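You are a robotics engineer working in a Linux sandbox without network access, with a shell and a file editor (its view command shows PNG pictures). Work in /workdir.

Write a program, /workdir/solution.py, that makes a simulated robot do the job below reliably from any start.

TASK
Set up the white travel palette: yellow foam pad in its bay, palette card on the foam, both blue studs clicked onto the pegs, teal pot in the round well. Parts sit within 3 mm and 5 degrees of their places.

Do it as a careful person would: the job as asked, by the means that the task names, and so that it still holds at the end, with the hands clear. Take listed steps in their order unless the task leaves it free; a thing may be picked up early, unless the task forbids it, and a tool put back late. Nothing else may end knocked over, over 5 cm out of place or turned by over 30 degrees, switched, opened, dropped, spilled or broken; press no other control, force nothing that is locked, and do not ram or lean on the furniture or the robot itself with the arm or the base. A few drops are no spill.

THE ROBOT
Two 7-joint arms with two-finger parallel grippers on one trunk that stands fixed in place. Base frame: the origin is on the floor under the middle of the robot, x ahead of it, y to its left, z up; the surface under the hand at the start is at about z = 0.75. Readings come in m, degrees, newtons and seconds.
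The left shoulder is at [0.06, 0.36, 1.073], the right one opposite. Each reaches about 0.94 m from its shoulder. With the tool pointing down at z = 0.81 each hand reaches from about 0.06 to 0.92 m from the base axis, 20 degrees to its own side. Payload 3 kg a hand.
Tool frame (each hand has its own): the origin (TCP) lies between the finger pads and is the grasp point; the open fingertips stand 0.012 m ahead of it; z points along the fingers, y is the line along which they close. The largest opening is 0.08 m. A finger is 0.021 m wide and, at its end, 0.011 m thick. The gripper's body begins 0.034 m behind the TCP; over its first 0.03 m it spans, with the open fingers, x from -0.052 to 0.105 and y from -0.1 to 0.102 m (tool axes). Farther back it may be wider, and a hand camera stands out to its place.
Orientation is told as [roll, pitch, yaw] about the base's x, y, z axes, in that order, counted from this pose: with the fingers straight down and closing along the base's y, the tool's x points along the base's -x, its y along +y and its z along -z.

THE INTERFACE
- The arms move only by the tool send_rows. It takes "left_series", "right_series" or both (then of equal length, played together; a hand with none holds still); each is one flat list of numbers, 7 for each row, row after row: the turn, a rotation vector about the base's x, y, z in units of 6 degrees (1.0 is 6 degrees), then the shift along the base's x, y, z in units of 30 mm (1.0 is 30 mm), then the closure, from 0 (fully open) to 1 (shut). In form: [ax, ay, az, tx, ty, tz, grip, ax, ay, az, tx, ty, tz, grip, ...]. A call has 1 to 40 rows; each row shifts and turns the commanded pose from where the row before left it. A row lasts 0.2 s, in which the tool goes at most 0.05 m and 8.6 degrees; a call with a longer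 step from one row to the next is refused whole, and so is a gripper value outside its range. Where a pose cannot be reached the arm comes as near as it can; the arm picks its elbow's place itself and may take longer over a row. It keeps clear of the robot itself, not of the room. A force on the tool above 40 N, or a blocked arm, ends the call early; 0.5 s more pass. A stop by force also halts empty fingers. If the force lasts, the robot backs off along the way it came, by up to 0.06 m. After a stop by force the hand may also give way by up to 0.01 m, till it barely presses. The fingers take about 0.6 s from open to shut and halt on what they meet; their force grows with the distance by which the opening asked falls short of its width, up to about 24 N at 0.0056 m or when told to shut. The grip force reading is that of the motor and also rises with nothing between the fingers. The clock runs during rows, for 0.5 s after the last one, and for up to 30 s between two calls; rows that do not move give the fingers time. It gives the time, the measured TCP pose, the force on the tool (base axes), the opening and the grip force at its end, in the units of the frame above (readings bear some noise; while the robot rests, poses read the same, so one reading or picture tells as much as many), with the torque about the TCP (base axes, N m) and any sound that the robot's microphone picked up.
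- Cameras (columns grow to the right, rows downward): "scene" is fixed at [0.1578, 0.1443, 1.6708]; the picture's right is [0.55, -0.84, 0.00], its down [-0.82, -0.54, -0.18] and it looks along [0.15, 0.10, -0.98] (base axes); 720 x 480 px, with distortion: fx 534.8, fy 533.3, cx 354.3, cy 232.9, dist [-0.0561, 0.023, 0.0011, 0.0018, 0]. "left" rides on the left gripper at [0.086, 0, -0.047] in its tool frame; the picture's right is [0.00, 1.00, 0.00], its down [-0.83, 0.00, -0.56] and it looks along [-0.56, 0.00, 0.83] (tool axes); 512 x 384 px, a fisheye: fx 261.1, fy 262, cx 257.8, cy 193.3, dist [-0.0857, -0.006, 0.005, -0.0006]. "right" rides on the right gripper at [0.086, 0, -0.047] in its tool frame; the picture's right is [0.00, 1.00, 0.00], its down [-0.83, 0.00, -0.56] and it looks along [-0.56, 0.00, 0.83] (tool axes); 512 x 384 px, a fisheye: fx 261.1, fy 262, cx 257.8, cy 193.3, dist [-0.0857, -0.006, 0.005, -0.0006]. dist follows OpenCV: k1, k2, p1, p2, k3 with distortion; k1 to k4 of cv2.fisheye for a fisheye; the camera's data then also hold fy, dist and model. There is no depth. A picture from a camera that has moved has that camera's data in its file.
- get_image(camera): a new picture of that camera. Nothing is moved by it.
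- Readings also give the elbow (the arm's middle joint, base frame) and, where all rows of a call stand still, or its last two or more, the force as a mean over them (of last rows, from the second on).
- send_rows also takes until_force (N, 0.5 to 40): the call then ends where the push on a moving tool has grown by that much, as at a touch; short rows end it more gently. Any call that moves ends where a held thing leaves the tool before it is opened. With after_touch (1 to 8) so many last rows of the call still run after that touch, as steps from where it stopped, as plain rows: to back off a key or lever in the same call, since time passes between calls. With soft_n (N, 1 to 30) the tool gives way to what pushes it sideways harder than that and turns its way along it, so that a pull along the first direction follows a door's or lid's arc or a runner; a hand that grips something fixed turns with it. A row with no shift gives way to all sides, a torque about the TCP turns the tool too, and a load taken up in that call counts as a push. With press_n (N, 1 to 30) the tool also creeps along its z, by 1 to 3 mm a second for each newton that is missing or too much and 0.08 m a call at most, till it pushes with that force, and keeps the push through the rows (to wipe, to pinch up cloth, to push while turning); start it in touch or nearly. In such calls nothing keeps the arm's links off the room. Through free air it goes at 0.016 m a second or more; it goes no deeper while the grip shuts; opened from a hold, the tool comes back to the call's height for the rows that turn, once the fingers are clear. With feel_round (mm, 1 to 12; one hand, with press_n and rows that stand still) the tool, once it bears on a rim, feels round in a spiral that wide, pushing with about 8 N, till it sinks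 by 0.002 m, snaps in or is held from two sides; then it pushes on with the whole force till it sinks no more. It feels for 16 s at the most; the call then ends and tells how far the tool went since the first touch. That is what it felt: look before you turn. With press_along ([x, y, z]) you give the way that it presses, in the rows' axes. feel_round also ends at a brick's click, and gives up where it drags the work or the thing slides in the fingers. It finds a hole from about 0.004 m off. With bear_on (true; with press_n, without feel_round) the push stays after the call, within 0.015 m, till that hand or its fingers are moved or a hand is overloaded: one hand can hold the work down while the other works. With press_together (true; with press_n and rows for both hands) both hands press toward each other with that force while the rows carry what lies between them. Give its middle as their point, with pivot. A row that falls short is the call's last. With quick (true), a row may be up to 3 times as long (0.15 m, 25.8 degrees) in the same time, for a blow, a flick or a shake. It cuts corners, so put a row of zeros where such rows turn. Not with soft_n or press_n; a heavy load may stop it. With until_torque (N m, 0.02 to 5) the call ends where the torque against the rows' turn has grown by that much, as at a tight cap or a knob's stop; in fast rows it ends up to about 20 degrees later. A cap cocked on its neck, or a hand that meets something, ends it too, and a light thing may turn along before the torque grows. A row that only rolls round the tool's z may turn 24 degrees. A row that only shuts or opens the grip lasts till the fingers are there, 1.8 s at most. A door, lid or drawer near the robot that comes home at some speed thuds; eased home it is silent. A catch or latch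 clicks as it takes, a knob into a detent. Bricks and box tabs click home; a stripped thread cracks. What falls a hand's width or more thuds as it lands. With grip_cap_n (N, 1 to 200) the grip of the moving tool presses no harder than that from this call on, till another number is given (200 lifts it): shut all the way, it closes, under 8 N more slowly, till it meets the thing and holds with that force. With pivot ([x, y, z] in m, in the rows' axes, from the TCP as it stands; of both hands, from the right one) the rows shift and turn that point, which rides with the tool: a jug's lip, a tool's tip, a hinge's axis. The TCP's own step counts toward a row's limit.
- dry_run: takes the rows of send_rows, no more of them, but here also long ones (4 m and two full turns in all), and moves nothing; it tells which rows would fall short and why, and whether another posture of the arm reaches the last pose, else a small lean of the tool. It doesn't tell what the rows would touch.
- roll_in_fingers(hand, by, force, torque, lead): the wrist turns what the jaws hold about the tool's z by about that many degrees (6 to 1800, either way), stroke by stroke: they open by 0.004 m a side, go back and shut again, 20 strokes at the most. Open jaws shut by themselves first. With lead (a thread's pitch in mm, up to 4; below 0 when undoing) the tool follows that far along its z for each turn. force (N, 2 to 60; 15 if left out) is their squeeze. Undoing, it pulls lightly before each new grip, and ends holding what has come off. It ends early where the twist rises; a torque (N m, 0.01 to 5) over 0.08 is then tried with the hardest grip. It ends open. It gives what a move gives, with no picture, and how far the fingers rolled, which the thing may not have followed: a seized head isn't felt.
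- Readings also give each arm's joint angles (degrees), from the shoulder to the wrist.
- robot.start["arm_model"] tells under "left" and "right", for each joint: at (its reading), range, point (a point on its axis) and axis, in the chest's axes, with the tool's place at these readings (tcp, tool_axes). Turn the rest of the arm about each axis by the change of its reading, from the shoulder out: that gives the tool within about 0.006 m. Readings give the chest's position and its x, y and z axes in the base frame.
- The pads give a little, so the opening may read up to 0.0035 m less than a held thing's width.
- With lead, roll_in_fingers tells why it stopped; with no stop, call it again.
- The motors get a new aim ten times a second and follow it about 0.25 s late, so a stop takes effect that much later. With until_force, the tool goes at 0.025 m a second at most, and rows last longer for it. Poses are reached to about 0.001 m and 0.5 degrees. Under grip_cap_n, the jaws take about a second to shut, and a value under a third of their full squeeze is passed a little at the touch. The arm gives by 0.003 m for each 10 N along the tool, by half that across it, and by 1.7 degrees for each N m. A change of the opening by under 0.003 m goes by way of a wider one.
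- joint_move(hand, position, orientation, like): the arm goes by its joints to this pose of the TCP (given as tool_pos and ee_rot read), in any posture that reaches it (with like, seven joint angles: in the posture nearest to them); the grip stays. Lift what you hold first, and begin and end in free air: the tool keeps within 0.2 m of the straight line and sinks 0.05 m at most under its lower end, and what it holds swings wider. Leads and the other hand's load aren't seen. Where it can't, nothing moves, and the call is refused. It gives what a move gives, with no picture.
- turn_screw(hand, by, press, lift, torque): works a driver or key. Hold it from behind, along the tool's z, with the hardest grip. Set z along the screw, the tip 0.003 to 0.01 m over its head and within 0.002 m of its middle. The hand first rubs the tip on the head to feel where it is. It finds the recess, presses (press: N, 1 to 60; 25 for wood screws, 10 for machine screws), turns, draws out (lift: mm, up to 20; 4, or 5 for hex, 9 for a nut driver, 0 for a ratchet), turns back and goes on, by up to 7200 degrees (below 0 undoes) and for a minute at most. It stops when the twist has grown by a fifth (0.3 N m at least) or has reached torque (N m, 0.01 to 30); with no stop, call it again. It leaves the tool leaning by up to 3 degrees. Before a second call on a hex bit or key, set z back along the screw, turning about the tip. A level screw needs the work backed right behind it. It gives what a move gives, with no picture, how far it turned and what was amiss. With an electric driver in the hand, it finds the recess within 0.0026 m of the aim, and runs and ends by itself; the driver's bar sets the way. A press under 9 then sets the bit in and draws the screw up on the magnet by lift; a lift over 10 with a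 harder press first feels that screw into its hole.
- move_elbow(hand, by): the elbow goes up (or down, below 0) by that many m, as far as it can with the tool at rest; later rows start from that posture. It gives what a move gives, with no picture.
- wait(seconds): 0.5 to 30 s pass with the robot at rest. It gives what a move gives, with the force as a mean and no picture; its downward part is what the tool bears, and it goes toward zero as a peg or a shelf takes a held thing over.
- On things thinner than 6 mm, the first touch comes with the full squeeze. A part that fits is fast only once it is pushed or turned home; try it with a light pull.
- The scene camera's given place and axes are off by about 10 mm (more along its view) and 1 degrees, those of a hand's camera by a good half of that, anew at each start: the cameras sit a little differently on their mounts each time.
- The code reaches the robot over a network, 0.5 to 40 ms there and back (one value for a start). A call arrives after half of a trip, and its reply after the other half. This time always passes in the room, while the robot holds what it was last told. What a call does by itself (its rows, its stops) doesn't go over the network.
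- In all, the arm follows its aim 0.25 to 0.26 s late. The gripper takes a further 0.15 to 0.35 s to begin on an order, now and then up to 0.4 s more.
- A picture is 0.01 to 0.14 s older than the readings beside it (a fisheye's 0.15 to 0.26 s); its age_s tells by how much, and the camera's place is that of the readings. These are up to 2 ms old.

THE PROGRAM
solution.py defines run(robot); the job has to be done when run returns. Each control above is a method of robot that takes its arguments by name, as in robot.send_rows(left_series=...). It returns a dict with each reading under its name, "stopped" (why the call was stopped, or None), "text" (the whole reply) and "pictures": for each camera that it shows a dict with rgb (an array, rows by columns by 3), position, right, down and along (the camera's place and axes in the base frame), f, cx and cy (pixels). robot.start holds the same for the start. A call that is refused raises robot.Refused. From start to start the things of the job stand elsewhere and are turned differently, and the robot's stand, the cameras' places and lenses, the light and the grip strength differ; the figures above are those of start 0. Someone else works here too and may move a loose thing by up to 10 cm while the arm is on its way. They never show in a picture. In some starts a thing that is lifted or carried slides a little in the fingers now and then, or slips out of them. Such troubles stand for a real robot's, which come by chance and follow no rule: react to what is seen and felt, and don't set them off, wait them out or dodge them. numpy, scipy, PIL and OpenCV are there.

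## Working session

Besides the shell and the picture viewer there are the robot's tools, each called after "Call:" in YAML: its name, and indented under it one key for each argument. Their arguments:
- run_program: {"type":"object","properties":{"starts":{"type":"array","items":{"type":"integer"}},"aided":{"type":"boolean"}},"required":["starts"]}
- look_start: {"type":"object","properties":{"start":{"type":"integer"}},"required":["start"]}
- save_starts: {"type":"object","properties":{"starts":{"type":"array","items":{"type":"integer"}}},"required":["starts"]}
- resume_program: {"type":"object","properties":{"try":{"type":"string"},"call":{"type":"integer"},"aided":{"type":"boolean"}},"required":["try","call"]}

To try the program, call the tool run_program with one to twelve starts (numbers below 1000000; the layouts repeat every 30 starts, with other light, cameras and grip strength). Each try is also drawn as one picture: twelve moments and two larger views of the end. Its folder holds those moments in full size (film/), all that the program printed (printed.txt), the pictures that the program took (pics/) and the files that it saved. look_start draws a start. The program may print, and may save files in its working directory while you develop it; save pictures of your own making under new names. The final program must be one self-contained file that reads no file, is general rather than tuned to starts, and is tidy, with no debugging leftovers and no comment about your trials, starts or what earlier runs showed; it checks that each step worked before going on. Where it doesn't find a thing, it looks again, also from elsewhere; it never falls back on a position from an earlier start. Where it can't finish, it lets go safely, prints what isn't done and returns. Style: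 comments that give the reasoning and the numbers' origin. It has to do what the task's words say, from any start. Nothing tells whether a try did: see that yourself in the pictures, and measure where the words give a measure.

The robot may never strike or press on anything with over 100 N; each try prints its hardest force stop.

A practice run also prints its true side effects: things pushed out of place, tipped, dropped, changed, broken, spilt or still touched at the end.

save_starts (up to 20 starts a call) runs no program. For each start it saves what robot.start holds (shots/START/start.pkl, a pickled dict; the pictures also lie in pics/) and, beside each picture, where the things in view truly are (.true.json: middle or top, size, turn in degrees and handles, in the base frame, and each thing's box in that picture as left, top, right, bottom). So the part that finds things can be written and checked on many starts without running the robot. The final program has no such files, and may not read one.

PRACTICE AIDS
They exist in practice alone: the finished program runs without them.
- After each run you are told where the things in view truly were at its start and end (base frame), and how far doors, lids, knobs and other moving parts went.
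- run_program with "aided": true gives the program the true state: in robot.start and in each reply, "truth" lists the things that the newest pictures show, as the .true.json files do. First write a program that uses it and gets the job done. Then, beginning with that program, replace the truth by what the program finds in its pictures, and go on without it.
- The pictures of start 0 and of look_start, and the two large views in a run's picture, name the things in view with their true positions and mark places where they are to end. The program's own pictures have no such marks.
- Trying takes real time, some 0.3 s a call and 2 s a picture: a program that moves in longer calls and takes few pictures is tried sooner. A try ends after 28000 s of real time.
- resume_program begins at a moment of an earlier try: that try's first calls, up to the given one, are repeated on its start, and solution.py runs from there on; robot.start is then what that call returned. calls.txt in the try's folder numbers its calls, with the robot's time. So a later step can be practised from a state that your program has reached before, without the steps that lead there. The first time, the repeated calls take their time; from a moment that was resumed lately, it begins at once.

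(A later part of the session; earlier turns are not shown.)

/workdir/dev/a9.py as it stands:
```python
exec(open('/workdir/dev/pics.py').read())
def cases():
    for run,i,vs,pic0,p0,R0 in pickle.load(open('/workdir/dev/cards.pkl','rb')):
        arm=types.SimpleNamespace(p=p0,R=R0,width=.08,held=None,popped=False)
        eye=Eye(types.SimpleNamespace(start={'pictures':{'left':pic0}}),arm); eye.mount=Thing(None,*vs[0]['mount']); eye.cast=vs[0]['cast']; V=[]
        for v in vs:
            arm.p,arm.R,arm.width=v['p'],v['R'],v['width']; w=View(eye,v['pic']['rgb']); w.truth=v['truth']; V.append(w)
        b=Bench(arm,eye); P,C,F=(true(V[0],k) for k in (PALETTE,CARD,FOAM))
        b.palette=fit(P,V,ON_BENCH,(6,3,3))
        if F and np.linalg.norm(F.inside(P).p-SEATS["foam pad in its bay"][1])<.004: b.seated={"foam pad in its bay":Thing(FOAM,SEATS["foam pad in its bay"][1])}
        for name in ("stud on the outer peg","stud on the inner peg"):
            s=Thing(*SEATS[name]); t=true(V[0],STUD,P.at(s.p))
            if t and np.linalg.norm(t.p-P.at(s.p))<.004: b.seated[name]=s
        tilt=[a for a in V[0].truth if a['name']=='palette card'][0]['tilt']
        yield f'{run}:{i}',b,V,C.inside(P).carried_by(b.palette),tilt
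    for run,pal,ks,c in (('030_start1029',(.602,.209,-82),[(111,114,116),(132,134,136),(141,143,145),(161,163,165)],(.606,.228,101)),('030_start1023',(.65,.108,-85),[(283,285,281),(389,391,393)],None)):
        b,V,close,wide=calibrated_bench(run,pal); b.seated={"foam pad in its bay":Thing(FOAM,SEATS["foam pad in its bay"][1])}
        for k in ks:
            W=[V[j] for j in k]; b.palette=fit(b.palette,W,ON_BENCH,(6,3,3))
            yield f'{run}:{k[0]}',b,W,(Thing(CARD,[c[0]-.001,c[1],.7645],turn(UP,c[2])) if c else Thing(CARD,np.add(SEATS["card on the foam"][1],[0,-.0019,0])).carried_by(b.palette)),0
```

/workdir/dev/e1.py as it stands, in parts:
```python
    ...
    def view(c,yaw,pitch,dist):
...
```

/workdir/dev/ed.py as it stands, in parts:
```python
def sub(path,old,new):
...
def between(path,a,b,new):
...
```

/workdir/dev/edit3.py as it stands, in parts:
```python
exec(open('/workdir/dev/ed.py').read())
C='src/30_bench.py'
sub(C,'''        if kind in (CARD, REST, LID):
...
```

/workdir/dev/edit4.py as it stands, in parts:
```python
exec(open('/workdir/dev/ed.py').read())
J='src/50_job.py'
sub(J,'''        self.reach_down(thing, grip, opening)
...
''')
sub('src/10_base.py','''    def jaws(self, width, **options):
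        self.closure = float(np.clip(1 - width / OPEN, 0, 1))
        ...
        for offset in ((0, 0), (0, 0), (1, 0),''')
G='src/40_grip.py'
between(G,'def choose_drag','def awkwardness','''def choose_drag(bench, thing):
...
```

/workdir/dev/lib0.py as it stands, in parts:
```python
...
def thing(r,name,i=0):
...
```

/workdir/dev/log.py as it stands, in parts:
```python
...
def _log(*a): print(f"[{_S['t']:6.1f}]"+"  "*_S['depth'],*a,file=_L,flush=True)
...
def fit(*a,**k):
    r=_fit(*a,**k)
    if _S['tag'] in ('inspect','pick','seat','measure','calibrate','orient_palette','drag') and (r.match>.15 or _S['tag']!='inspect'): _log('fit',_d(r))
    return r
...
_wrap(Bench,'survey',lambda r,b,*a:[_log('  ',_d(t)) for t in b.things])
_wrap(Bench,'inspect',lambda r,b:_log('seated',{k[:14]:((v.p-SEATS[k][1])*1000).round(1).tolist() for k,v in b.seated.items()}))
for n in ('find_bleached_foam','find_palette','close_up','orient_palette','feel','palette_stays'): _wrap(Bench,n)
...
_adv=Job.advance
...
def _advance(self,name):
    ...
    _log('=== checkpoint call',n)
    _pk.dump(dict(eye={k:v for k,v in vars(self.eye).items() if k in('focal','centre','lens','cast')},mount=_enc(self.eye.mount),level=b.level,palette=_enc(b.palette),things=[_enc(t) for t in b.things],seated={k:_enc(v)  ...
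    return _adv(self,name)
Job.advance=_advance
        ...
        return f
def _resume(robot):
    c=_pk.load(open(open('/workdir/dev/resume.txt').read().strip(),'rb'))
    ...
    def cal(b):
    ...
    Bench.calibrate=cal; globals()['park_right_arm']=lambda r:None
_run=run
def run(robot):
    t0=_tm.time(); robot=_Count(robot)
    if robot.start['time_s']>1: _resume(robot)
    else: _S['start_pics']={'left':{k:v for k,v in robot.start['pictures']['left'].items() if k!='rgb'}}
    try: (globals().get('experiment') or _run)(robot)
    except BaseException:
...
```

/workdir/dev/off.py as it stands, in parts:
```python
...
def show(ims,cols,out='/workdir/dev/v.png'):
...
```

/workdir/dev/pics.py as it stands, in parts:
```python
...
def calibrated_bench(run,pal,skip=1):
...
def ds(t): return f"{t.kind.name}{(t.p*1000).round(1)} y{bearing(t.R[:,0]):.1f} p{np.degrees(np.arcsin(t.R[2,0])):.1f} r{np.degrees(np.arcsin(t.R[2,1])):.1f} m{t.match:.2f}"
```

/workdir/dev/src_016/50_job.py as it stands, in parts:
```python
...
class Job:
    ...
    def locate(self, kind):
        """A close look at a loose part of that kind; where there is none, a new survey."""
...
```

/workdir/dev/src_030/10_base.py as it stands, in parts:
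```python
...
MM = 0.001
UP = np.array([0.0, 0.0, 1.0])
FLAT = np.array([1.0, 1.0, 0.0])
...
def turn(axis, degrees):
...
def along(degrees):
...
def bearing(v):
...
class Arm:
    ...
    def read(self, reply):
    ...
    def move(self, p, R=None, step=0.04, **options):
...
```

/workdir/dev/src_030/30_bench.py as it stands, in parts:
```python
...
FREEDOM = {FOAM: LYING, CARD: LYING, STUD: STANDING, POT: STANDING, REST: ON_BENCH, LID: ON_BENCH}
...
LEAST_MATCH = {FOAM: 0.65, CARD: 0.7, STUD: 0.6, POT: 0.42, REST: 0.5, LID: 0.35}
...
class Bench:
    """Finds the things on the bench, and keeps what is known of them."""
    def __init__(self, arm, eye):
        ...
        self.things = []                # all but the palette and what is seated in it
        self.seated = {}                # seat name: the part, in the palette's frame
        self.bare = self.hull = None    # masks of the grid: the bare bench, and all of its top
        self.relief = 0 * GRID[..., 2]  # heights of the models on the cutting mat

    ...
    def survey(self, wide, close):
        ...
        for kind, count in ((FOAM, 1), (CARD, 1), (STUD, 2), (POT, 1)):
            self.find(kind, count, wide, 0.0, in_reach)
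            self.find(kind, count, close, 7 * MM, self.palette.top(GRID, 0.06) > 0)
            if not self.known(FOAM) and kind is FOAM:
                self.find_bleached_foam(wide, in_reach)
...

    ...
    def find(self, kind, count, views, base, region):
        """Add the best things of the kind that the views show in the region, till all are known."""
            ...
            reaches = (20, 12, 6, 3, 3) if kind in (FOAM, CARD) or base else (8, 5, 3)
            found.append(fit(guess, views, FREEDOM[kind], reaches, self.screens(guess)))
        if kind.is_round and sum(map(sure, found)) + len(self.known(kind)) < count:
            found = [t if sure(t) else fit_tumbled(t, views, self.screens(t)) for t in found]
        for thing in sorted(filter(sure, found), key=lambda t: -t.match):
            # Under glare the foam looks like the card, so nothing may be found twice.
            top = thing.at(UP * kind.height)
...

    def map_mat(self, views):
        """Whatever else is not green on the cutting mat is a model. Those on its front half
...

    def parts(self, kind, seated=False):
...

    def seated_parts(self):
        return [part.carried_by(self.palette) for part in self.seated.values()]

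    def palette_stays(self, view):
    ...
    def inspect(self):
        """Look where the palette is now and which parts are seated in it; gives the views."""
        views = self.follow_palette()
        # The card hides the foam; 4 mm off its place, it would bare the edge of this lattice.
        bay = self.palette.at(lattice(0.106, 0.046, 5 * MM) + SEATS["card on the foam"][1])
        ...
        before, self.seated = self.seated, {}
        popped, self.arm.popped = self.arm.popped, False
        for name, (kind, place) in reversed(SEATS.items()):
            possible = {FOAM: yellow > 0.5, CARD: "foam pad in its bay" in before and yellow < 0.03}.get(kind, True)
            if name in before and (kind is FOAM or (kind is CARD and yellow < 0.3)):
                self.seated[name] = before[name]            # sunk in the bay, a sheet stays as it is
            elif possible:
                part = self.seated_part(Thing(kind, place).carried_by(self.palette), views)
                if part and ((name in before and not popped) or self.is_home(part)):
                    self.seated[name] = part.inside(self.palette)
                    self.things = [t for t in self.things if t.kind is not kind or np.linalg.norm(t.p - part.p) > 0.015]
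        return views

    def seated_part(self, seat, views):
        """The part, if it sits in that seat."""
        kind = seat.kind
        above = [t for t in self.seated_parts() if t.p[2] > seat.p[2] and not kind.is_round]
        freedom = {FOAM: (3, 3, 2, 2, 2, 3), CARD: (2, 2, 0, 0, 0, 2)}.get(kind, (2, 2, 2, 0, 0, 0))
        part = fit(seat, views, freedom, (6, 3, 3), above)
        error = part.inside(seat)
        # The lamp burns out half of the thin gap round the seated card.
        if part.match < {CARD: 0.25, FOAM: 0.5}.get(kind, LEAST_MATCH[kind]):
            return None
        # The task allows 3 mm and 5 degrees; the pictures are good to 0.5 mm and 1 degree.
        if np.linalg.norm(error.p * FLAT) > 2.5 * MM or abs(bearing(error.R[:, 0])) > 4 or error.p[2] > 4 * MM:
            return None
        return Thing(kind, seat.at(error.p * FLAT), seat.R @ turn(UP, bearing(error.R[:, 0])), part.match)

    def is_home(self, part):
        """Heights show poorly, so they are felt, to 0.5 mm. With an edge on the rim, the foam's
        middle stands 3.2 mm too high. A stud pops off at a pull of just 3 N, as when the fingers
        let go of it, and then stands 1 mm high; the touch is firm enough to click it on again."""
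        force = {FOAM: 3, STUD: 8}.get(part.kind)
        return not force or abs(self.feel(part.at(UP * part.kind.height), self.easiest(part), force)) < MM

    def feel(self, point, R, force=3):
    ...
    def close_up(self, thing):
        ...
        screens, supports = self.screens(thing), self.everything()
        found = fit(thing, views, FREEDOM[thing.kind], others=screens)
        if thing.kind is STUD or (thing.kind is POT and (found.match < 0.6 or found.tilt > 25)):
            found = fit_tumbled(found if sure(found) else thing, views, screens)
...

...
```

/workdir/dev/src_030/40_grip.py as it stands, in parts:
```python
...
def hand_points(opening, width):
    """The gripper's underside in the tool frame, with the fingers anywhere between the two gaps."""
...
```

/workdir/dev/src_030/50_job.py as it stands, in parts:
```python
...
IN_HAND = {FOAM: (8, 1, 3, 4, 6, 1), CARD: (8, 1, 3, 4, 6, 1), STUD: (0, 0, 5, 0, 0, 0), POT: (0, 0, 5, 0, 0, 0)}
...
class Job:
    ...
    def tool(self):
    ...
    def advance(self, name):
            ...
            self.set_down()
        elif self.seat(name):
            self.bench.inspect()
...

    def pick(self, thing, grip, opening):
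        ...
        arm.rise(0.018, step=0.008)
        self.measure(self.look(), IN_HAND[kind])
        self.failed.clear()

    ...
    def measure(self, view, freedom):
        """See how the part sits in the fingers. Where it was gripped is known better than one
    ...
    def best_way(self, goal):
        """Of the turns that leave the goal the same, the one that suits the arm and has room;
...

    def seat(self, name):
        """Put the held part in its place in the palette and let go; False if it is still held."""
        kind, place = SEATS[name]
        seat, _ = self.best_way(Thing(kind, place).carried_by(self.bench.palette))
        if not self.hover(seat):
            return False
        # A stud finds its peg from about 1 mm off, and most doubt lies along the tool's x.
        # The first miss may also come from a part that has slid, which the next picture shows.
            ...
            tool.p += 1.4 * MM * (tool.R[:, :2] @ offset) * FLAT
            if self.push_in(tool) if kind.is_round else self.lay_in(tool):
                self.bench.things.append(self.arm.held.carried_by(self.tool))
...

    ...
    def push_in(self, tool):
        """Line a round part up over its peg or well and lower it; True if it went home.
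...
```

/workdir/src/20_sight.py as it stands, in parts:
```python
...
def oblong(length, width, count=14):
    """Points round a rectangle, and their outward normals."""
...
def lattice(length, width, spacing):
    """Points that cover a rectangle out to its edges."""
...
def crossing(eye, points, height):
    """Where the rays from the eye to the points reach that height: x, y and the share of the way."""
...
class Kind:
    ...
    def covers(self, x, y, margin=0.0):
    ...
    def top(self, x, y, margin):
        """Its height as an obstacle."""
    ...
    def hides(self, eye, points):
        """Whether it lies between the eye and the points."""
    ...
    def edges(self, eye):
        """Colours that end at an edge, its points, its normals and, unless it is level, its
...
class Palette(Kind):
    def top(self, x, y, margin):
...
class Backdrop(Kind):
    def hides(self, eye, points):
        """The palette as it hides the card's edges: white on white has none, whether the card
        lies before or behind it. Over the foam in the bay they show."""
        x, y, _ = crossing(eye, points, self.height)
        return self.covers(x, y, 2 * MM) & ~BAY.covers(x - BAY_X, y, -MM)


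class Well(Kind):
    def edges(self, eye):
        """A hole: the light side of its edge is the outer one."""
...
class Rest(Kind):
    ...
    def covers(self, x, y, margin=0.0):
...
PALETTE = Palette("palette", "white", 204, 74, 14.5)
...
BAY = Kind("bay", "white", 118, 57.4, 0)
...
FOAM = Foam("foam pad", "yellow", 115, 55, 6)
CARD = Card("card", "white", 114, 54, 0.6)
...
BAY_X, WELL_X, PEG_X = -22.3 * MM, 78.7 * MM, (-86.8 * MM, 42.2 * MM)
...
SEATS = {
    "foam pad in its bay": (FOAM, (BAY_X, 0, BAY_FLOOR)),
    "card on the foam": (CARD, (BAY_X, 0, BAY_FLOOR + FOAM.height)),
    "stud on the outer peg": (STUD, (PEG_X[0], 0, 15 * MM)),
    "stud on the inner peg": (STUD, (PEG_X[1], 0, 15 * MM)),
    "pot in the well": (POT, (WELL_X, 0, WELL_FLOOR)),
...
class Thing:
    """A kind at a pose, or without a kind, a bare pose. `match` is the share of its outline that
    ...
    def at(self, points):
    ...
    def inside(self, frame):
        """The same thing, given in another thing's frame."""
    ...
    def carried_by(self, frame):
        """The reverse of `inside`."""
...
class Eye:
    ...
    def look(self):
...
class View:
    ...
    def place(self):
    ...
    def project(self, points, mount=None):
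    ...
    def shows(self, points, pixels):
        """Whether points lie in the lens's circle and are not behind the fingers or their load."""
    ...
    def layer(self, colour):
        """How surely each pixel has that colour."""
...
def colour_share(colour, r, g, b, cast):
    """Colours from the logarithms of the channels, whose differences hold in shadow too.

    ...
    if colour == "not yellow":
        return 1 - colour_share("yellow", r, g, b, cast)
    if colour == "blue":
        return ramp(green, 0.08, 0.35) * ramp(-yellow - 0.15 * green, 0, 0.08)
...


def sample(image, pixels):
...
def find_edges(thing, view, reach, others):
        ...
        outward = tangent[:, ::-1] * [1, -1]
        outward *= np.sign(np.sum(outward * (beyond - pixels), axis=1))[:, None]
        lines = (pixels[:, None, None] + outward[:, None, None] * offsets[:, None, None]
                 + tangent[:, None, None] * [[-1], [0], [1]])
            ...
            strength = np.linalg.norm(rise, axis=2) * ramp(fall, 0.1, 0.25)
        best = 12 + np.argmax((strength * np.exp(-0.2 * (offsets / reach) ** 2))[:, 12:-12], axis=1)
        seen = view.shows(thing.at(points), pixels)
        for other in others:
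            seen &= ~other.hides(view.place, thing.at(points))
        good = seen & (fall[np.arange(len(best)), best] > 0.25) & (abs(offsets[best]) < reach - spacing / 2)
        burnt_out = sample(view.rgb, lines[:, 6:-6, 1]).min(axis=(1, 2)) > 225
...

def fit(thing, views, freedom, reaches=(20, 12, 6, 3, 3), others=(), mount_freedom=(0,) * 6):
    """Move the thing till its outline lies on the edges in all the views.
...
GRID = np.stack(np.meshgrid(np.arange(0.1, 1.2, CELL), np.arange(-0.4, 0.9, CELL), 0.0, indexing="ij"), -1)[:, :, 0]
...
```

View /workdir/dev/v.png

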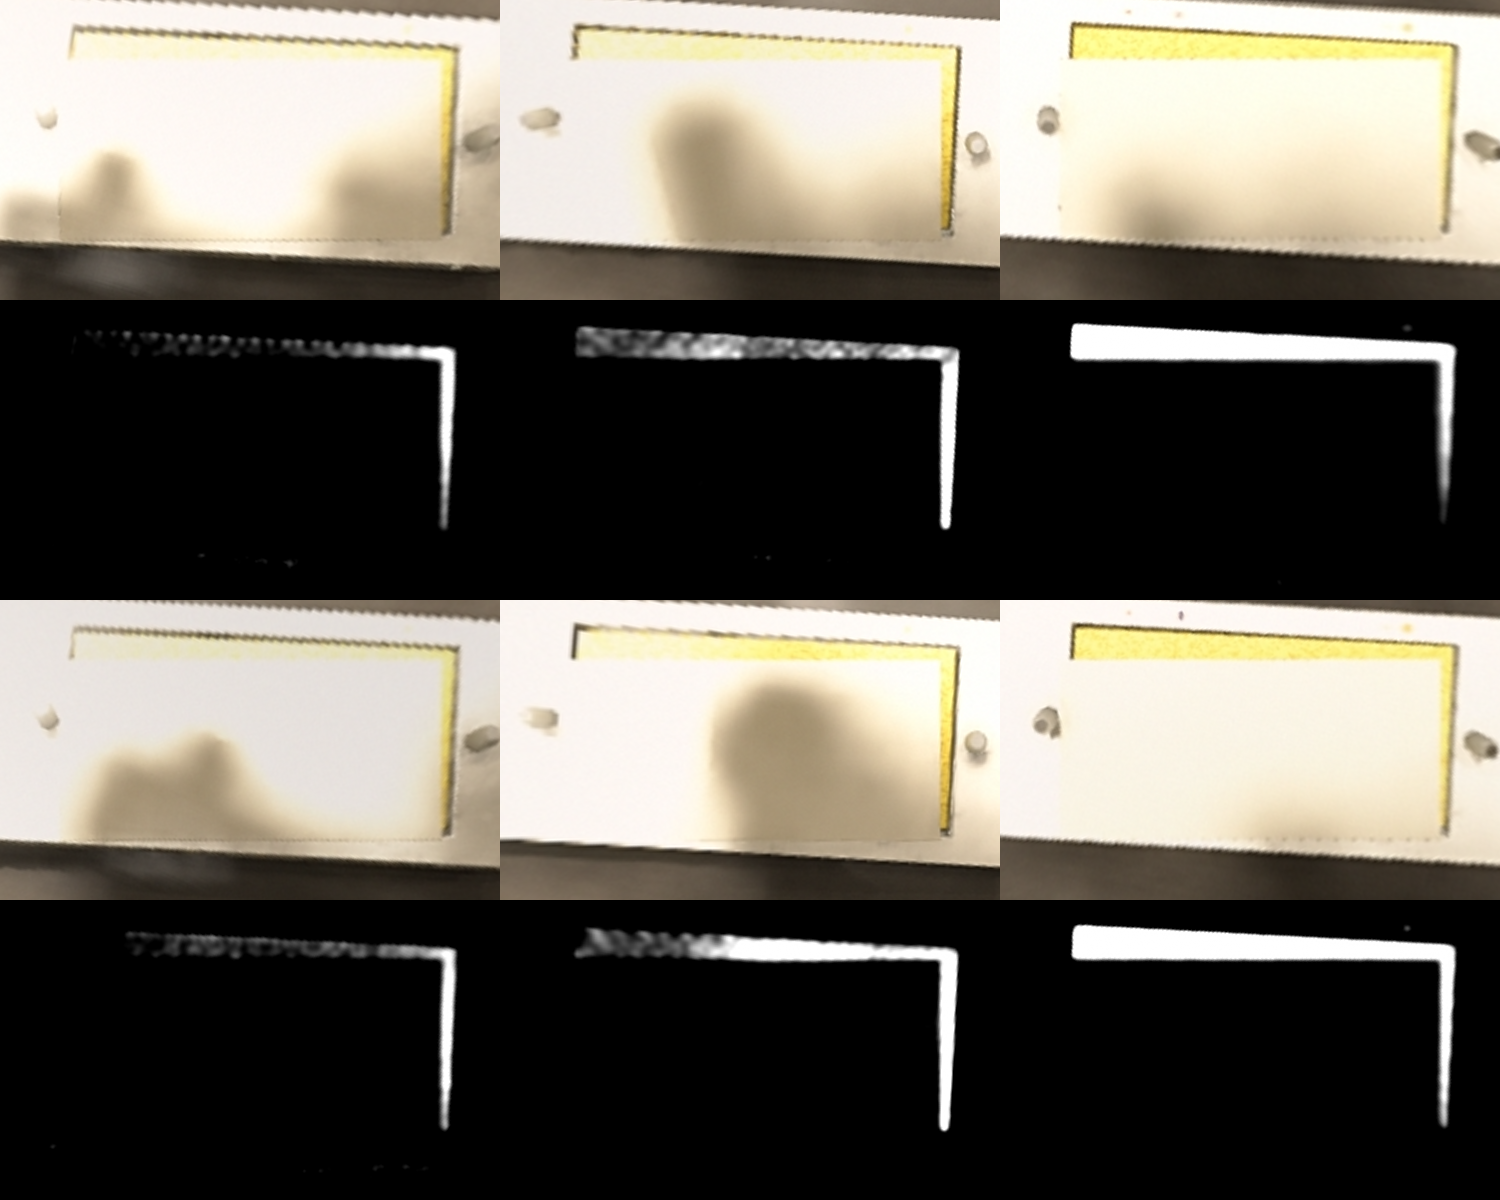

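```bash
cd /workdir && cat dev/a7.py | head -50; cat > /tmp/e2.py <<'EOF'
exec(open('/workdir/dev/ed.py').read())
B,S,N,G,J=('src/'+f for f in ('10_base.py','20_sight.py','30_bench.py','40_grip.py','50_job.py'))
sub(S,'''        return 1 - colour_share("yellow", r, g, b, cast)
''','''        return (b - g) / 0.25
''')
sub(S,'''        lies before or behind it. Over the foam in the bay they show."""''','''        lies before or behind it. Over the foam in the bay they show, short of the dark gap round it."""''')
sub(S,'~BAY.covers(x - BAY_X, y, -MM)','~BAY.covers(x - BAY_X, y, -2.5 * MM)')
sub(S,'''        outward *= np.sign(np.sum(outward * (beyond - pixels), axis=1))[:, None]
''','''        zoom = np.sum(outward * (beyond - pixels), axis=1)[:, None] / 1e-4
        outward *= np.sign(zoom)
        searched = thing.at(points[:, None] + normals[:, None] * (offsets / (abs(zoom) + 1))[..., None])
        free = np.ones(searched.shape[:2], bool)
        for other in others:
            free &= ~other.hides(view.place, searched)
''')
sub(S,'''        best = 12 + np.argmax((strength * np.exp(-0.2 * (offsets / reach) ** 2))[:, 12:-12], axis=1)
        seen = view.shows(thing.at(points), pixels)
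        for other in others:
            seen &= ~other.hides(view.place, thing.at(points))
''','''        best = 12 + np.argmax((strength * free * np.exp(-0.2 * (offsets / reach) ** 2))[:, 12:-12], axis=1)
        seen = view.shows(thing.at(points), pixels) & free[:, len(offsets) // 2]
''')
EOF
python3 /tmp/e2.py; time python3 /tmp/t5.py
```

```text
# offline regression of the first survey in every saved run
exec(open('/workdir/dev/s1.py').read().split("if __name__")[0])
import os
seen=set()
def stub(self,wide,region): print('   [bleached fallback]',end='')
Bench.find_bleached_foam=stub
for run in sys.argv[1:]:
    run=os.path.basename(run)
    V=loadrun(run)
    hi=[i for i,v in enumerate(V) if v.tag=='views' and v.place[2]>.98]
    st=[i for i in hi if all(i+k in hi for k in range(6)) and i>=4 and V[i-1].place[2]<.98]
    if not st: continue
    k=st[1] if run=='026_start160' else st[0]
    wide=V[k:k+6]; b=mk(V,k-2); b.survey(wide,V[k-4:k])
    print(run,rep(b,wide),flush=True)
016_start68:39 [ 6.3 -0.4  4.7] 0 tilt 4 ['foam pad in its bay']
   find [ 0.1 -0.2  0.9] 0.3 tilt 4.1 m1.00 close_up [ 0.2 -0.4 -0.1] 0.3 tilt 4.6 m1.00
017_start20:56 [22.1 30.4  1.7] -14 tilt 13 ['foam pad in its bay']
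   find [0.5 0.8 1.3] -0.3 tilt 12.9 m1.00 close_up [0.2 0.7 0.3] -0.3 tilt 13.7 m1.00
017_start20:71 [-3.1 12.1  0.7] 5 tilt 0 ['foam pad in its bay']
   find [ 0.5  0.4 -0.3] -0.7 tilt 1.0 m0.88 close_up [ 0.4  0.4 -0.2] -0.6 tilt 0.0 m0.89
017_start39:96 [-19.1  -7.3   4.7] -8 tilt 5 ['foam pad in its bay']
   find [-0.2  0.6  0.4] -0.1 tilt 4.9 m0.97 close_up [-0.2  0.6  0.6] -0.1 tilt 5.0 m0.97
017_start39:116 [ 1.9 13.   0.7] -12 tilt 0 ['foam pad in its bay']
   find [-0.6  0.9  0.8] 0.2 tilt 0.8 m0.92 close_up [-0.5  0.9 -0.2] 0.3 tilt 0.0 m0.92
017_start44:56 [-22.4  -4.9   4.7] 14 tilt 5 ['foam pad in its bay']
   find [ 0.1 -0.4  1.2] -0.3 tilt 5.1 m0.99 close_up [ 0.1 -0.4  0.7] -0.3 tilt 5.2 m0.99
017_start44:71 [12.4 21.2  4.7] 6 tilt 13 ['foam pad in its bay']
   find [-0.8 -0.5  0.1] 0.5 tilt 12.4 m1.00 close_up [-0.7 -0.7 -0.1] 0.5 tilt 13.8 m1.00
017_start68:79 [28.  -9.2  4.7] -24 tilt 9 ['foam pad in its bay']
   find [0.5 0.4 1. ] 0.8 tilt 8.6 m1.00 close_up [0.5 0.3 0.5] 0.8 tilt 9.7 m1.00
029_start182:25 [ 7.4 -2.7  4.7] 0 tilt 4 ['foam pad in its bay']
   find [-0.3  0.4 -0.2] 0.0 tilt 3.8 m0.99 close_up [-0.4  0.4  0. ] 0.2 tilt 4.5 m1.00
029_start182:38 [ 7.7 -0.5  4.7] 0 tilt 4 ['foam pad in its bay']
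   find [ 0.5  0.4 -0. ] 0.2 tilt 4.1 m1.00 close_up [ 0.6  0.4 -0.1] 0.2 tilt 4.6 m1.00
029_start209:38 [ 74.5 -22.5   3.7] 34 tilt 13 ['foam pad in its bay']
   find [0.  0.1 0.9] 0.2 tilt 12.6 m1.00 close_up [0.  0.1 0.4] 0.2 tilt 13.8 m1.00
030_start1029:111 [3.8 6.5 0.5] 3 tilt 0 ['foam pad in its bay']
   find [-2.   0.5  5.6] -1.0 tilt 4.9 m0.73 LOST
030_start1029:132 [3.7 6.5 0.5] 3 tilt 0 ['foam pad in its bay']
   find [-6.2 29.1 -2.1] 0.3 tilt 4.1 m0.78 close_up [-6.2 29.  -2.1] 0.3 tilt 4.2 m0.78
030_start1029:141 [3.5 6.7 0.5] 3 tilt 0 ['foam pad in its bay']
   NOT FOUND
030_start1029:161 [3.7 6.6 0.5] 3 tilt 0 ['foam pad in its bay']
   find [-1.8  0.2  5.4] -0.8 tilt 3.9 m0.75 close_up [-0.3  0.5  0. ] 0.2 tilt 0.0 m0.90
real	0m35.163s
user	0m33.665s
sys	0m1.685s
```

```bash
cd /workdir && cat > /tmp/e3.py <<'EOF'
exec(open('/workdir/dev/ed.py').read())
B,S,N,G,J=('src/'+f for f in ('10_base.py','20_sight.py','30_bench.py','40_grip.py','50_job.py'))
sub(S,'''        x, y, _ = crossing(eye, points, self.height)
        return self.covers(x, y, 2 * MM) & ~BAY.covers(x - BAY_X, y, -2.5 * MM)
''','''        x, y, _ = crossing(eye, points, self.height)
        white = self.covers(x, y, 2 * MM) | self.covers(*crossing(eye, points, 0)[:2], 2 * MM)
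        return white & ~BAY.covers(x - BAY_X, y, -2.5 * MM)
''')
sub(N,'''            found.append(fit(guess, views, FREEDOM[kind], reaches, self.screens(guess)))
''','''            found.append(self.locate(guess, views, reaches))
''')
sub(N,'''    def map_mat(self, views):''','''    def locate(self, guess, views, reaches=(20, 12, 6, 3, 3)):
        """Fit a loose thing. Of a card on the palette just two edges may show, too few to hold
        a free fit, so that is also tried at the height and slope of the guess."""
        screens = self.screens(guess)
        fits = [fit(guess, views, FREEDOM[guess.kind], reaches, screens)]
        if guess.kind is CARD and self.palette.top(guess.p) > 0:
            fits.append(fit(guess, views, (4, 4, 0, 0, 0, 4), (6, 6, 3, 3), screens))
        return max(fits, key=lambda t: t.evidence)

    def map_mat(self, views):''')
sub(N,'''        found = fit(thing, views, FREEDOM[thing.kind], others=screens)
''','''        found = self.locate(thing, views)
''')
EOF
python3 /tmp/e3.py; time python3 /tmp/t5.py | cut -c1-130
```

```text
016_start68:39 [ 6.3 -0.4  4.7] 0 tilt 4 ['foam pad in its bay']
   find [ 0.1 -0.2  0.9] 0.3 tilt 4.1 m1.00 close_up [ 0.2 -0.4 -0.1] 0.4 tilt 4.6 m1.00
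017_start20:56 [22.1 30.4  1.7] -14 tilt 13 ['foam pad in its bay']
   find [0.5 0.8 1.3] -0.3 tilt 12.9 m1.00 close_up [0.2 0.7 0.3] -0.3 tilt 13.7 m1.00
017_start20:71 [-3.1 12.1  0.7] 5 tilt 0 ['foam pad in its bay']
   find [ 0.6  0.3 -0.4] -0.8 tilt 0.9 m0.87 close_up [ 0.5  0.3 -0.2] -0.6 tilt 0.0 m0.88
017_start39:96 [-19.1  -7.3   4.7] -8 tilt 5 ['foam pad in its bay']
   find [-0.2  0.7  0.4] -0.1 tilt 4.9 m0.97 close_up [-0.2  0.6  0.6] -0.1 tilt 5.0 m0.97
017_start39:116 [ 1.9 13.   0.7] -12 tilt 0 ['foam pad in its bay']
   find [-0.6  0.8  0.8] 0.2 tilt 0.7 m0.91 close_up [-0.5  0.9 -0.2] 0.3 tilt 0.0 m0.88
017_start44:56 [-22.4  -4.9   4.7] 14 tilt 5 ['foam pad in its bay']
   find [ 0.1 -0.4  1.2] -0.3 tilt 5.1 m0.99 close_up [ 0.1 -0.4  0.7] -0.3 tilt 5.2 m0.99
017_start44:71 [12.4 21.2  4.7] 6 tilt 13 ['foam pad in its bay']
   find [-0.8 -0.5  0.1] 0.5 tilt 12.4 m1.00 close_up [-0.7 -0.7 -0.1] 0.4 tilt 13.8 m1.00
017_start68:79 [28.  -9.2  4.7] -24 tilt 9 ['foam pad in its bay']
   find [0.5 0.4 1. ] 0.8 tilt 8.6 m1.00 close_up [0.5 0.3 0.5] 0.8 tilt 9.7 m1.00
029_start182:25 [ 7.4 -2.7  4.7] 0 tilt 4 ['foam pad in its bay']
   find [-0.3  0.4 -0.2] 0.0 tilt 3.8 m0.99 close_up [-0.4  0.4  0. ] 0.1 tilt 4.5 m0.99
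029_start182:38 [ 7.7 -0.5  4.7] 0 tilt 4 ['foam pad in its bay']
   find [0.6 0.4 0.1] 0.1 tilt 4.2 m1.00 close_up [ 0.6  0.4 -0.1] 0.2 tilt 4.6 m1.00
029_start209:38 [ 74.5 -22.5   3.7] 34 tilt 13 ['foam pad in its bay']
   find [-0.   0.1  0.9] 0.2 tilt 12.5 m1.00 close_up [0.1 0.1 0.4] 0.1 tilt 13.8 m1.00
030_start1029:111 [3.8 6.5 0.5] 3 tilt 0 ['foam pad in its bay']
   find [-0.2  0.5  0. ] 0.2 tilt 0.0 m0.93 close_up [-0.2  0.6  0. ] 0.2 tilt 0.0 m0.92
030_start1029:132 [3.7 6.5 0.5] 3 tilt 0 ['foam pad in its bay']
   find [-6.1 29.  -2. ] 0.3 tilt 4.0 m0.76 close_up [-6.2 29.1 -2. ] 0.4 tilt 4.0 m0.74
030_start1029:141 [3.5 6.7 0.5] 3 tilt 0 ['foam pad in its bay']
   find [-0.1  0.1  0. ] 0.2 tilt 0.0 m0.91 close_up [-0.3  0.2  0. ] 0.2 tilt 0.0 m0.91
030_start1029:161 [3.7 6.6 0.5] 3 tilt 0 ['foam pad in its bay']
   find [-0.1  0.4  0. ] 0.2 tilt 0.0 m0.87 close_up [-0.3  0.5  0. ] 0.2 tilt 0.0 m0.90
real	0m47.988s
user	0m46.036s
sys	0m1.675s
```

```bash
cd /workdir && cat > /tmp/e4.py <<'EOF'
exec(open('/workdir/dev/ed.py').read())
B,S,N,G,J=('src/'+f for f in ('10_base.py','20_sight.py','30_bench.py','40_grip.py','50_job.py'))
sub(N,'''        a free fit, so that is also tried at the height and slope of the guess."""''','''        a free fit, so that is also tried as lying flat on the rim."""''')
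sub(N,'''            fits.append(fit(guess, views, (4, 4, 0, 0, 0, 4), (6, 6, 3, 3), screens))
''','''            flat = Thing(CARD, guess.p * FLAT + (self.level + PALETTE.height) * UP, turn(UP, bearing(guess.R[:, 0])))
            fits.append(fit(flat, views, (6, 6, 0, 0, 0, 4), (10, 6, 3, 3), screens))
''')
EOF
python3 /tmp/e4.py; cat > /tmp/t7.py <<'EOF'
exec(open('/workdir/dev/pics.py').read())
b,V,close,wide=calibrated_bench('030_start1029',(.602,.209,-82))
b.seated={"foam pad in its bay":Thing(FOAM,SEATS["foam pad in its bay"][1])}
_l=Bench.locate
def loc(s,g,*a):
    r=_l(s,g,*a); print('   ',ds(g),'->',ds(r),round(r.evidence)); return r
Bench.locate=loc
for ks,base in (((111,114,116),.007),((132,134,136),.007),((141,143,145),.007),((118,120,123,125,127,129),0),((147,150,152,154,156,158),0)):
    print(ks); b.things=[]; b.find(CARD,1,[V[k] for k in ks],base,b.palette.top(GRID,.06)>0)
EOF
python3 /tmp/t7.py
```

```text
(111, 114, 116)
    card[607.5 230.  764.5] y98.2 p0.0 r0.0 m0.53 -> card[604.8 228.6 764.5] y101.2 p0.0 r0.0 m0.94 91
    card[580.  257.5 764.5] y0.0 p0.0 r0.0 m0.39 -> card[574.8 260.4 759. ] y2.1 p10.3 r-2.4 m0.44 33
    card[615.  192.5 770.6] y98.4 p-4.2 r4.2 m0.36 -> card[611.7 191.8 764.5] y101.1 p0.0 r0.0 m0.65 30
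    card[622.5 155.  770. ] y98.2 p0.0 r13.8 m0.31 -> card[616.8 164.6 764.5] y100.7 p0.0 r0.0 m0.53 18
(132, 134, 136)
    card[607.5 227.5 764.5] y98.2 p0.0 r0.0 m0.53 -> card[604.8 228.5 764.5] y101.2 p0.0 r0.0 m0.89 84
    card[605.  265.  770.2] y91.1 p3.9 r3.9 m0.40 -> card[599.4 254.8 764.5] y101.0 p0.0 r0.0 m0.83 61
    card[587.5 195.  764.5] y7.0 p0.0 r0.0 m0.36 -> card[576.1 196.1 757.7] y2.3 p8.8 r-3.0 m0.34 12
    card[620.  162.5 770.4] y98.2 p0.0 r13.8 m0.34 -> card[616.  164.2 771.1] y102.1 p5.9 r-2.9 m0.34 10
(141, 143, 145)
    card[607.5 227.5 764.5] y98.2 p0.0 r0.0 m0.53 -> card[604.7 228.2 765.2] y101.2 p-0.4 r-0.7 m0.91 87
    card[602.5 265.  770.2] y98.3 p5.9 r-0.6 m0.40 -> card[599.6 253.8 764.5] y101.2 p0.0 r0.0 m0.62 40
    card[617.5 190.  770. ] y98.2 p0.0 r13.8 m0.35 -> card[612.2 189.8 764.5] y101.3 p0.0 r0.0 m0.54 24
    card[622.5 152.5 770.3] y98.2 p-0.0 r14.4 m0.29 -> card[619.7 163.8 764.5] y98.0 p0.0 r0.0 m0.34 12
(118, 120, 123, 125, 127, 129)
    card[675.  217.5 755. ] y98.2 p0.0 r0.0 m0.58 -> card[671.1 224.8 746.7] y98.2 p0.5 r11.1 m0.28 16
    card[667.5 270.  755. ] y98.2 p0.0 r0.0 m0.57 -> card[661.3 291.1 744.8] y98.1 p-1.8 r14.6 m0.27 8
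    card[605.  227.5 764.5] y98.2 p0.0 r0.0 m0.47 -> card[585.7 225.7 765.4] y99.1 p-1.4 r-3.2 m0.65 79
    card[662.5 307.5 755. ] y98.2 p0.0 r0.0 m0.41 -> card[653.9 292.7 755.8] y104.8 p-14.3 r-25.9 m0.23 -7
(147, 150, 152, 154, 156, 158)
    card[675.  217.5 755. ] y98.2 p0.0 r0.0 m0.57 -> card[675.4 203.5 749.7] y98.0 p0.4 r-0.4 m0.29 23
    card[667.5 272.5 755. ] y98.2 p0.0 r0.0 m0.56 -> card[662.5 289.4 745.7] y98.5 p-1.6 r7.5 m0.27 11
    card[605.  227.5 764.5] y98.2 p0.0 r0.0 m0.47 -> card[601.4 229.1 764.5] y99.4 p0.0 r0.0 m0.71 81
    card[662.5 310.  755. ] y98.2 p0.0 r0.0 m0.40 -> card[652.7 293.  753.8] y104.9 p-13.3 r-27.4 m0.24 -6
```

```bash
cd /workdir && cat > /tmp/e5.py <<'EOF'
exec(open('/workdir/dev/ed.py').read())
B,S,N,G,J=('src/'+f for f in ('10_base.py','20_sight.py','30_bench.py','40_grip.py','50_job.py'))
sub(N,'''            self.find(kind, count, wide, 0.0, in_reach)
            self.find(kind, count, close, 7 * MM, self.palette.top(GRID, 0.06) > 0)
''','''            sources = [(wide, 0.0, in_reach), (close, 7 * MM, self.palette.top(GRID, 0.06) > 0)]
            if kind is CARD and self.seated:    # dropped onto the foam, it shows well only from close by
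                sources.reverse()
            for source in sources:
                self.find(kind, count, *source)
''')
sub(N,'''        for thing in sorted(filter(sure, found), key=lambda t: -t.match):
''','''        # Slid along its length till its end is out of sight, a card still matches well.
        for thing in sorted(filter(sure, found), key=lambda t: -t.evidence if kind is CARD else -t.match):
''')
sub(N,'''        self.seated = {}                # seat name: the part, in the palette's frame
''','''        self.seated = []                # names of the seats that are filled
''')
sub(N,'''    def seated_parts(self):
        return [part.carried_by(self.palette) for part in self.seated.values()]
''','''    def seat(self, name):
        """The part as it belongs in that seat."""
        return Thing(*SEATS[name]).carried_by(self.palette)

    def seated_parts(self):
        return [self.seat(name) for name in self.seated]
''')
between(N,'''        # The card hides the foam; 4 mm off''','''    def is_home(self''','''        popped, self.arm.popped = self.arm.popped, False
        yellow = np.mean(self.foam_shows(lattice(0.106, 0.046, 5 * MM), views))
        # White on white, the seated card has no edges. But if it is 2.5 mm or 3 degrees off its
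        # place, it bares the foam on a line drawn 2.5 mm inside its outline.
        covered = np.sum(self.foam_shows(oblong(CARD.length - 5 * MM, CARD.width - 5 * MM)[0], views)) < 3

        def filled(name):
            seat, was = self.seat(name), name in self.seated
            if seat.kind is FOAM:       # sunk in the bay, a sheet stays as it is
                return was or (yellow > 0.5 and self.sits(seat, views) and self.is_home(seat))
            if seat.kind is CARD:
                return yellow < 0.3 if was else covered and bool(self.parts(FOAM, seated=True))
            return self.sits(seat, views) and ((was and not popped) or self.is_home(seat))

        self.seated = list(filter(filled, SEATS))
        for part in self.seated_parts():
            self.things = [t for t in self.things if t.kind is not part.kind or np.linalg.norm(t.p - part.p) > 0.015]
        return views

    def foam_shows(self, points, views):
        """Whether any of the views has yellow at these points, counted from the middle of the card's seat."""
        points = self.seat("card on the foam").at(points)
        return np.max([sample(view.layer("yellow"), view.project(points)) for view in views], axis=0) > 0.65

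    def sits(self, seat, views):
        """Whether the part shows in that seat. The task allows 3 mm and 5 degrees; the pictures
        are good to 0.5 mm and 1 degree. In the bay, the foam's edge is partly in the rim's shade."""
        is_foam = seat.kind is FOAM
        part = fit(seat, views, (3, 3, 2, 2, 2, 3) if is_foam else (2, 2, 2, 0, 0, 0), (6, 3, 3))
        error = part.inside(seat)
        in_place = np.linalg.norm(error.p * FLAT) < 2.5 * MM and abs(bearing(error.R[:, 0])) < 4 and error.p[2] < 4 * MM
        return in_place and part.match >= (0.5 if is_foam else LEAST_MATCH[seat.kind])

''')
sub(J,'''        kind, place = SEATS[name]
        seat, _ = self.best_way(Thing(kind, place).carried_by(self.bench.palette))
''','''        seat, _ = self.best_way(self.bench.seat(name))
''')
sub(J,'''self.push_in(tool) if kind.is_round else''','''self.push_in(tool) if seat.kind.is_round else''')
sub(J,'''            self.measure(self.look(), IN_HAND[kind])
        return False''','''            self.measure(self.look(), IN_HAND[seat.kind])
        return False''')
sub(J,'def seat(self, name):','def place(self, name):')
sub(J,'elif self.seat(name):','elif self.place(name):')
# dev tools
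s=open('/workdir/dev/log.py').read()
s=s.replace("{k[:14]:((v.p-SEATS[k][1])*1000).round(1).tolist() for k,v in b.seated.items()}","[k[:14] for k in b.seated]").replace("'inspect','pick','seat',","'inspect','pick','place',")
i=s.index("    _pk.dump(dict(eye="); j=s.index("    return _adv(self,name)"); s=s[:i]+s[j:]
i=s.index("def _resume(robot):"); j=s.index("_run=run"); s=s[:i]+s[j:]
s=s.replace("""    if robot.start['time_s']>1: _resume(robot)
    else: _S['start_pics']={'left':{k:v for k,v in robot.start['pictures']['left'].items() if k!='rgb'}}
""","")
open('/workdir/dev/log.py','w').write(s)
s=open('/workdir/dev/a9.py').read()
s=s.replace('''b.seated={"foam pad in its bay":Thing(FOAM,SEATS["foam pad in its bay"][1])}''','b.seated=["foam pad in its bay"]').replace("b.seated[name]=s","b.seated.append(name)")
open('/workdir/dev/a9.py','w').write(s)
EOF
python3 /tmp/e5.py; grep -n "seated" dev/s1.py | cut -c1-200; cat > /tmp/t8.py <<'EOF'
exec(open('/workdir/dev/a9.py').read())
n=0
for name,b,V,T,tilt in cases():
    seat=b.seat("card on the foam"); e=T.inside(seat); truth=list(b.seated); b.follow_palette=lambda:V; b.is_home=lambda p:True
    b.inspect(); near=np.linalg.norm(e.p[:2])<.003; n+=1
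    if ("card on the foam" in b.seated)!=near or set(truth)-set(b.seated): print(name,(e.p*1000).round(1),truth,b.seated)
print(n)
EOF
python3 /tmp/t8.py; ls dev/src_029 >/dev/null && (time python3 dev/a7.py runs/029_* runs/027_* > /tmp/new.txt) 2>&1 | grep real; cut -c1-220 /tmp/new.txt
```

```text
3:def mk(V,i,seated=()):
5:    for n in seated: b.seated[n]=Thing(*SEATS[n])
125
real	3m51.473s
029_start180 foam m0.78 e1.7 t18/18 | card m1.00 e0.3 | stud m0.90 e0.5 | stud m0.88 e0.8 | pot m0.80 e0.7 t7/6 | pad  m0.81 e1.0 | lid m0.61 e1.1
029_start181 foam m0.95 e0.9 t17/16 | card m0.98 e0.3 t17/17 | stud m0.99 e0.3 | stud m0.95 e1.2 | pot m0.72 e1.5 | pad  m0.91 e0.4 | lid m0.61 e1.1
029_start182 foam m0.99 e0.5 | card m0.99 e0.3 | stud m0.89 e0.8 | stud m0.73 e1.4 t9/0 | pot m0.80 e2.8 t11/0 | pad  m0.88 e0.3 | lid m0.60 e2.0
029_start183 foam m0.78 e0.8 t7/7 | card m0.99 e0.4 t7/7 | stud m0.94 e0.8 t7/0 | stud m0.93 e0.8 | pot m0.78 e1.3 t6/0 | pad  m0.94 e0.2 | lid m0.71 e1.9
029_start187 foam m0.99 e0.9 t1/1 | card m1.00 e0.6 t15/15 | stud m0.91 e1.5 | stud m0.85 e0.9 | pot m0.77 e1.1 | lid m0.59 e1.2
029_start190 foam m1.00 e1.9 t11/11 | card m0.94 e1.2 t8/8 | stud m0.97 e1.4 | stud m0.91 e0.7 | pot m0.79 e1.1 t7/0 | pad  m0.94 e0.6 | lid m0.61 e2.9
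029_start193 foam m1.00 e1.2 t17/17 | card m1.00 e1.3 t19/20 | stud m0.89 e0.7 | stud m0.82 e0.8 | pot m0.78 e2.1 t5/0 | pad  m0.89 e0.1 | lid m0.66 e1.6
029_start196 foam m0.99 e0.5 t17/18 | card m1.00 e0.5 t14/13 | stud m0.90 e0.3 | stud m0.83 e0.8 | pot m0.77 e1.0 | pad  m0.91 e0.8 | lid m0.63 e1.3
029_start205 foam m1.00 e1.2 t1/1 | card m1.00 e0.5 t9/9 | stud m0.93 e2.1 | pot m0.81 e1.3 t6/0 | pad  m0.92 e1.3 | lid m0.65 e0.7
029_start206 foam m0.93 e1.9 t28/29 | card m1.00 e1.2 t8/8 | stud m0.86 e1.3 | stud m0.82 e1.2 | pot m0.82 e2.2 t9/0 | pad  m0.75 e0.2 | lid m0.77 e1.9
029_start208 foam m1.00 e0.8 t1/1 | card m1.00 e0.7 | stud m0.94 e1.0 | stud m0.90 e0.2 | pot m0.85 e1.1 t5/0 | pad  m0.87 e0.1 | lid m0.56 e1.3
029_start209 foam m1.00 e2.3 t9/9 | card m0.94 e0.5 t8/8 | stud m0.84 e1.1 | pot m0.74 e0.8 | pad  m0.84 e0.4 | lid m0.64 e1.4
027_start149 foam m1.00 e0.9 t9/9 | card m1.00 e0.6 t8/8 | stud m0.89 e0.9 | pot m0.77 e0.1 | pad  m0.86 e0.3 | lid m0.65 e2.0
027_start160 foam m0.95 e0.8 t10/11 | card m1.00 e0.8 t9/8 | stud m0.92 e0.9 | stud m0.87 e0.9 | pot m0.82 e1.3 t9/0 | pad  m0.79 e0.0 | lid m0.64 e1.7
   [bleached fallback]027_start162 card m0.95 e0.4 t11/11 | stud m0.84 e0.7 | stud m0.83 e1.2 | pot m0.86 e1.6 t8/0 | pad  m0.62 e0.4 | lid m0.64 e1.6
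027_start167 foam m0.99 e0.8 t11/10 | card m1.00 e0.7 t7/7 | stud m0.83 e1.8 t5/0 | stud m0.82 e0.9 t5/0 | pot m0.72 e1.9 t6/0 | pad  m0.83 e1.1 | lid m0.65 e0.4
027_start168 foam m0.99 e0.5 t2/1 | card m1.00 e0.4 t15/15 | stud m0.92 e0.4 | stud m0.89 e0.3 | pot m0.78 e1.4 t7/0 | pad  m0.84 e1.0 | lid m0.64 e1.1
   [bleached fallback]027_start169 card m1.00 e273.5 t10/0 | stud m0.83 e0.8 | stud m0.82 e0.8 | pot m0.81 e1.1 t6/0 | pad  m0.81 e0.3 | lid m0.67 e2.2
027_start170 foam m1.00 e0.7 | card m1.00 e0.8 | stud m0.91 e0.7 | stud m0.90 e0.5 | pot m0.80 e2.1 t10/0 | pad  m0.83 e0.3 | lid m0.61 e1.8
027_start171 foam m0.97 e0.7 t15/16 | card m1.00 e0.6 t7/7 | stud m0.86 e0.2 | stud m0.83 e0.5 | pot m0.80 e1.9 t6/0 | pad  m0.92 e0.4 | lid m0.63 e0.5
027_start172 foam m0.98 e0.9 t18/18 | card m1.00 e0.4 t17/17 | stud m0.94 e0.7 | stud m0.92 e0.9 | pot m0.77 e0.7 | pad  m0.86 e0.4 | lid m0.61 e1.4
027_start173 foam m1.00 e0.8 t10/9 | card m1.00 e0.4 t12/11 | stud m0.95 e0.5 | stud m0.94 e0.5 | pot m0.84 e1.4 t9/0 | pad  m0.93 e0.2 | lid m0.74 e2.4
027_start174 foam m0.84 e1.8 t10/12 | card m1.00 e0.4 t11/12 | stud m0.92 e0.6 | stud m0.91 e0.9 | pot m0.76 e1.4 t5/0 | pad  m0.93 e0.0 | lid m0.70 e1.2
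027_start177 foam m1.00 e0.4 t16/16 | card m1.00 e0.8 t8/8 | stud m0.89 e0.9 | stud m0.79 e0.6 | pot m0.80 e1.4 t9/0 | pad  m0.86 e0.5 | lid m0.67 e1.2
```

```bash
cd /workdir && python3 - <<'EOF'
exec(open('/workdir/dev/ed.py').read())
sub('src/30_bench.py',"In the bay, the foam's edge is partly in the rim's shade.","Sunk in the bay, the foam shows less of its outline.")
sub('dev/s1.py',"for n in seated: b.seated[n]=Thing(*SEATS[n])","b.seated=list(seated)")
EOF
cat > dev/d2.py <<'EOF'

# experiment: lay the sheets down a little off their seats, several times, to practise the recovery
_rng=np.random.default_rng(); _left={FOAM:1,CARD:4}
_lay=Job.lay_in
def _lay_off(self,tool):
    k=self.arm.held.kind
    if _left[k]:
        _left[k]-=1; d=_rng.uniform(3,12 if _left[k]%2 else 6)*MM*along(_rng.uniform(0,360)); a=_rng.normal(0,3.5)
        _log('#### OFFSET',k.name,(d@self.bench.palette.R*1000).round(1),round(a,1)); _S['names']=[]
        goal=Thing(None,tool.p+d,turn(UP,a)@tool.R)
        tips=goal.at(hand_points(k.width,k.width))[:,2].min(); z=max(self.bench.level+.0145+.0115-tips,0) if k is CARD else .012
        self.arm.move(goal.p+z*UP,goal.R,step=.01); return True
    return _lay(self,tool)
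Job.lay_in=_lay_off
_miss=Job.missing
Job.missing=lambda s:[n for n in _miss(s) if 'stud' not in n and 'pot' not in n]
EOF
dev/build.sh dev/d2.py dev/log.py; N=120 timeout 500 python3 dev/smoke.py 026_start150 2>&1 | tail -3; tail -5 /tmp/smoke/log.txt | cut -c1-200
```

```text
SystemExit: enough

pictures 60 robot s 249.39999999999438 real s 114
                           ~^^^^^^^^^
  File "/workdir/dev/smoke.py", line 17, in send_rows
    if s.n>int(os.environ.get('N',400)): raise SystemExit('enough')
                                         ^^^^^^^^^^^^^^^^^^^^^^^^^^
SystemExit: enough
```

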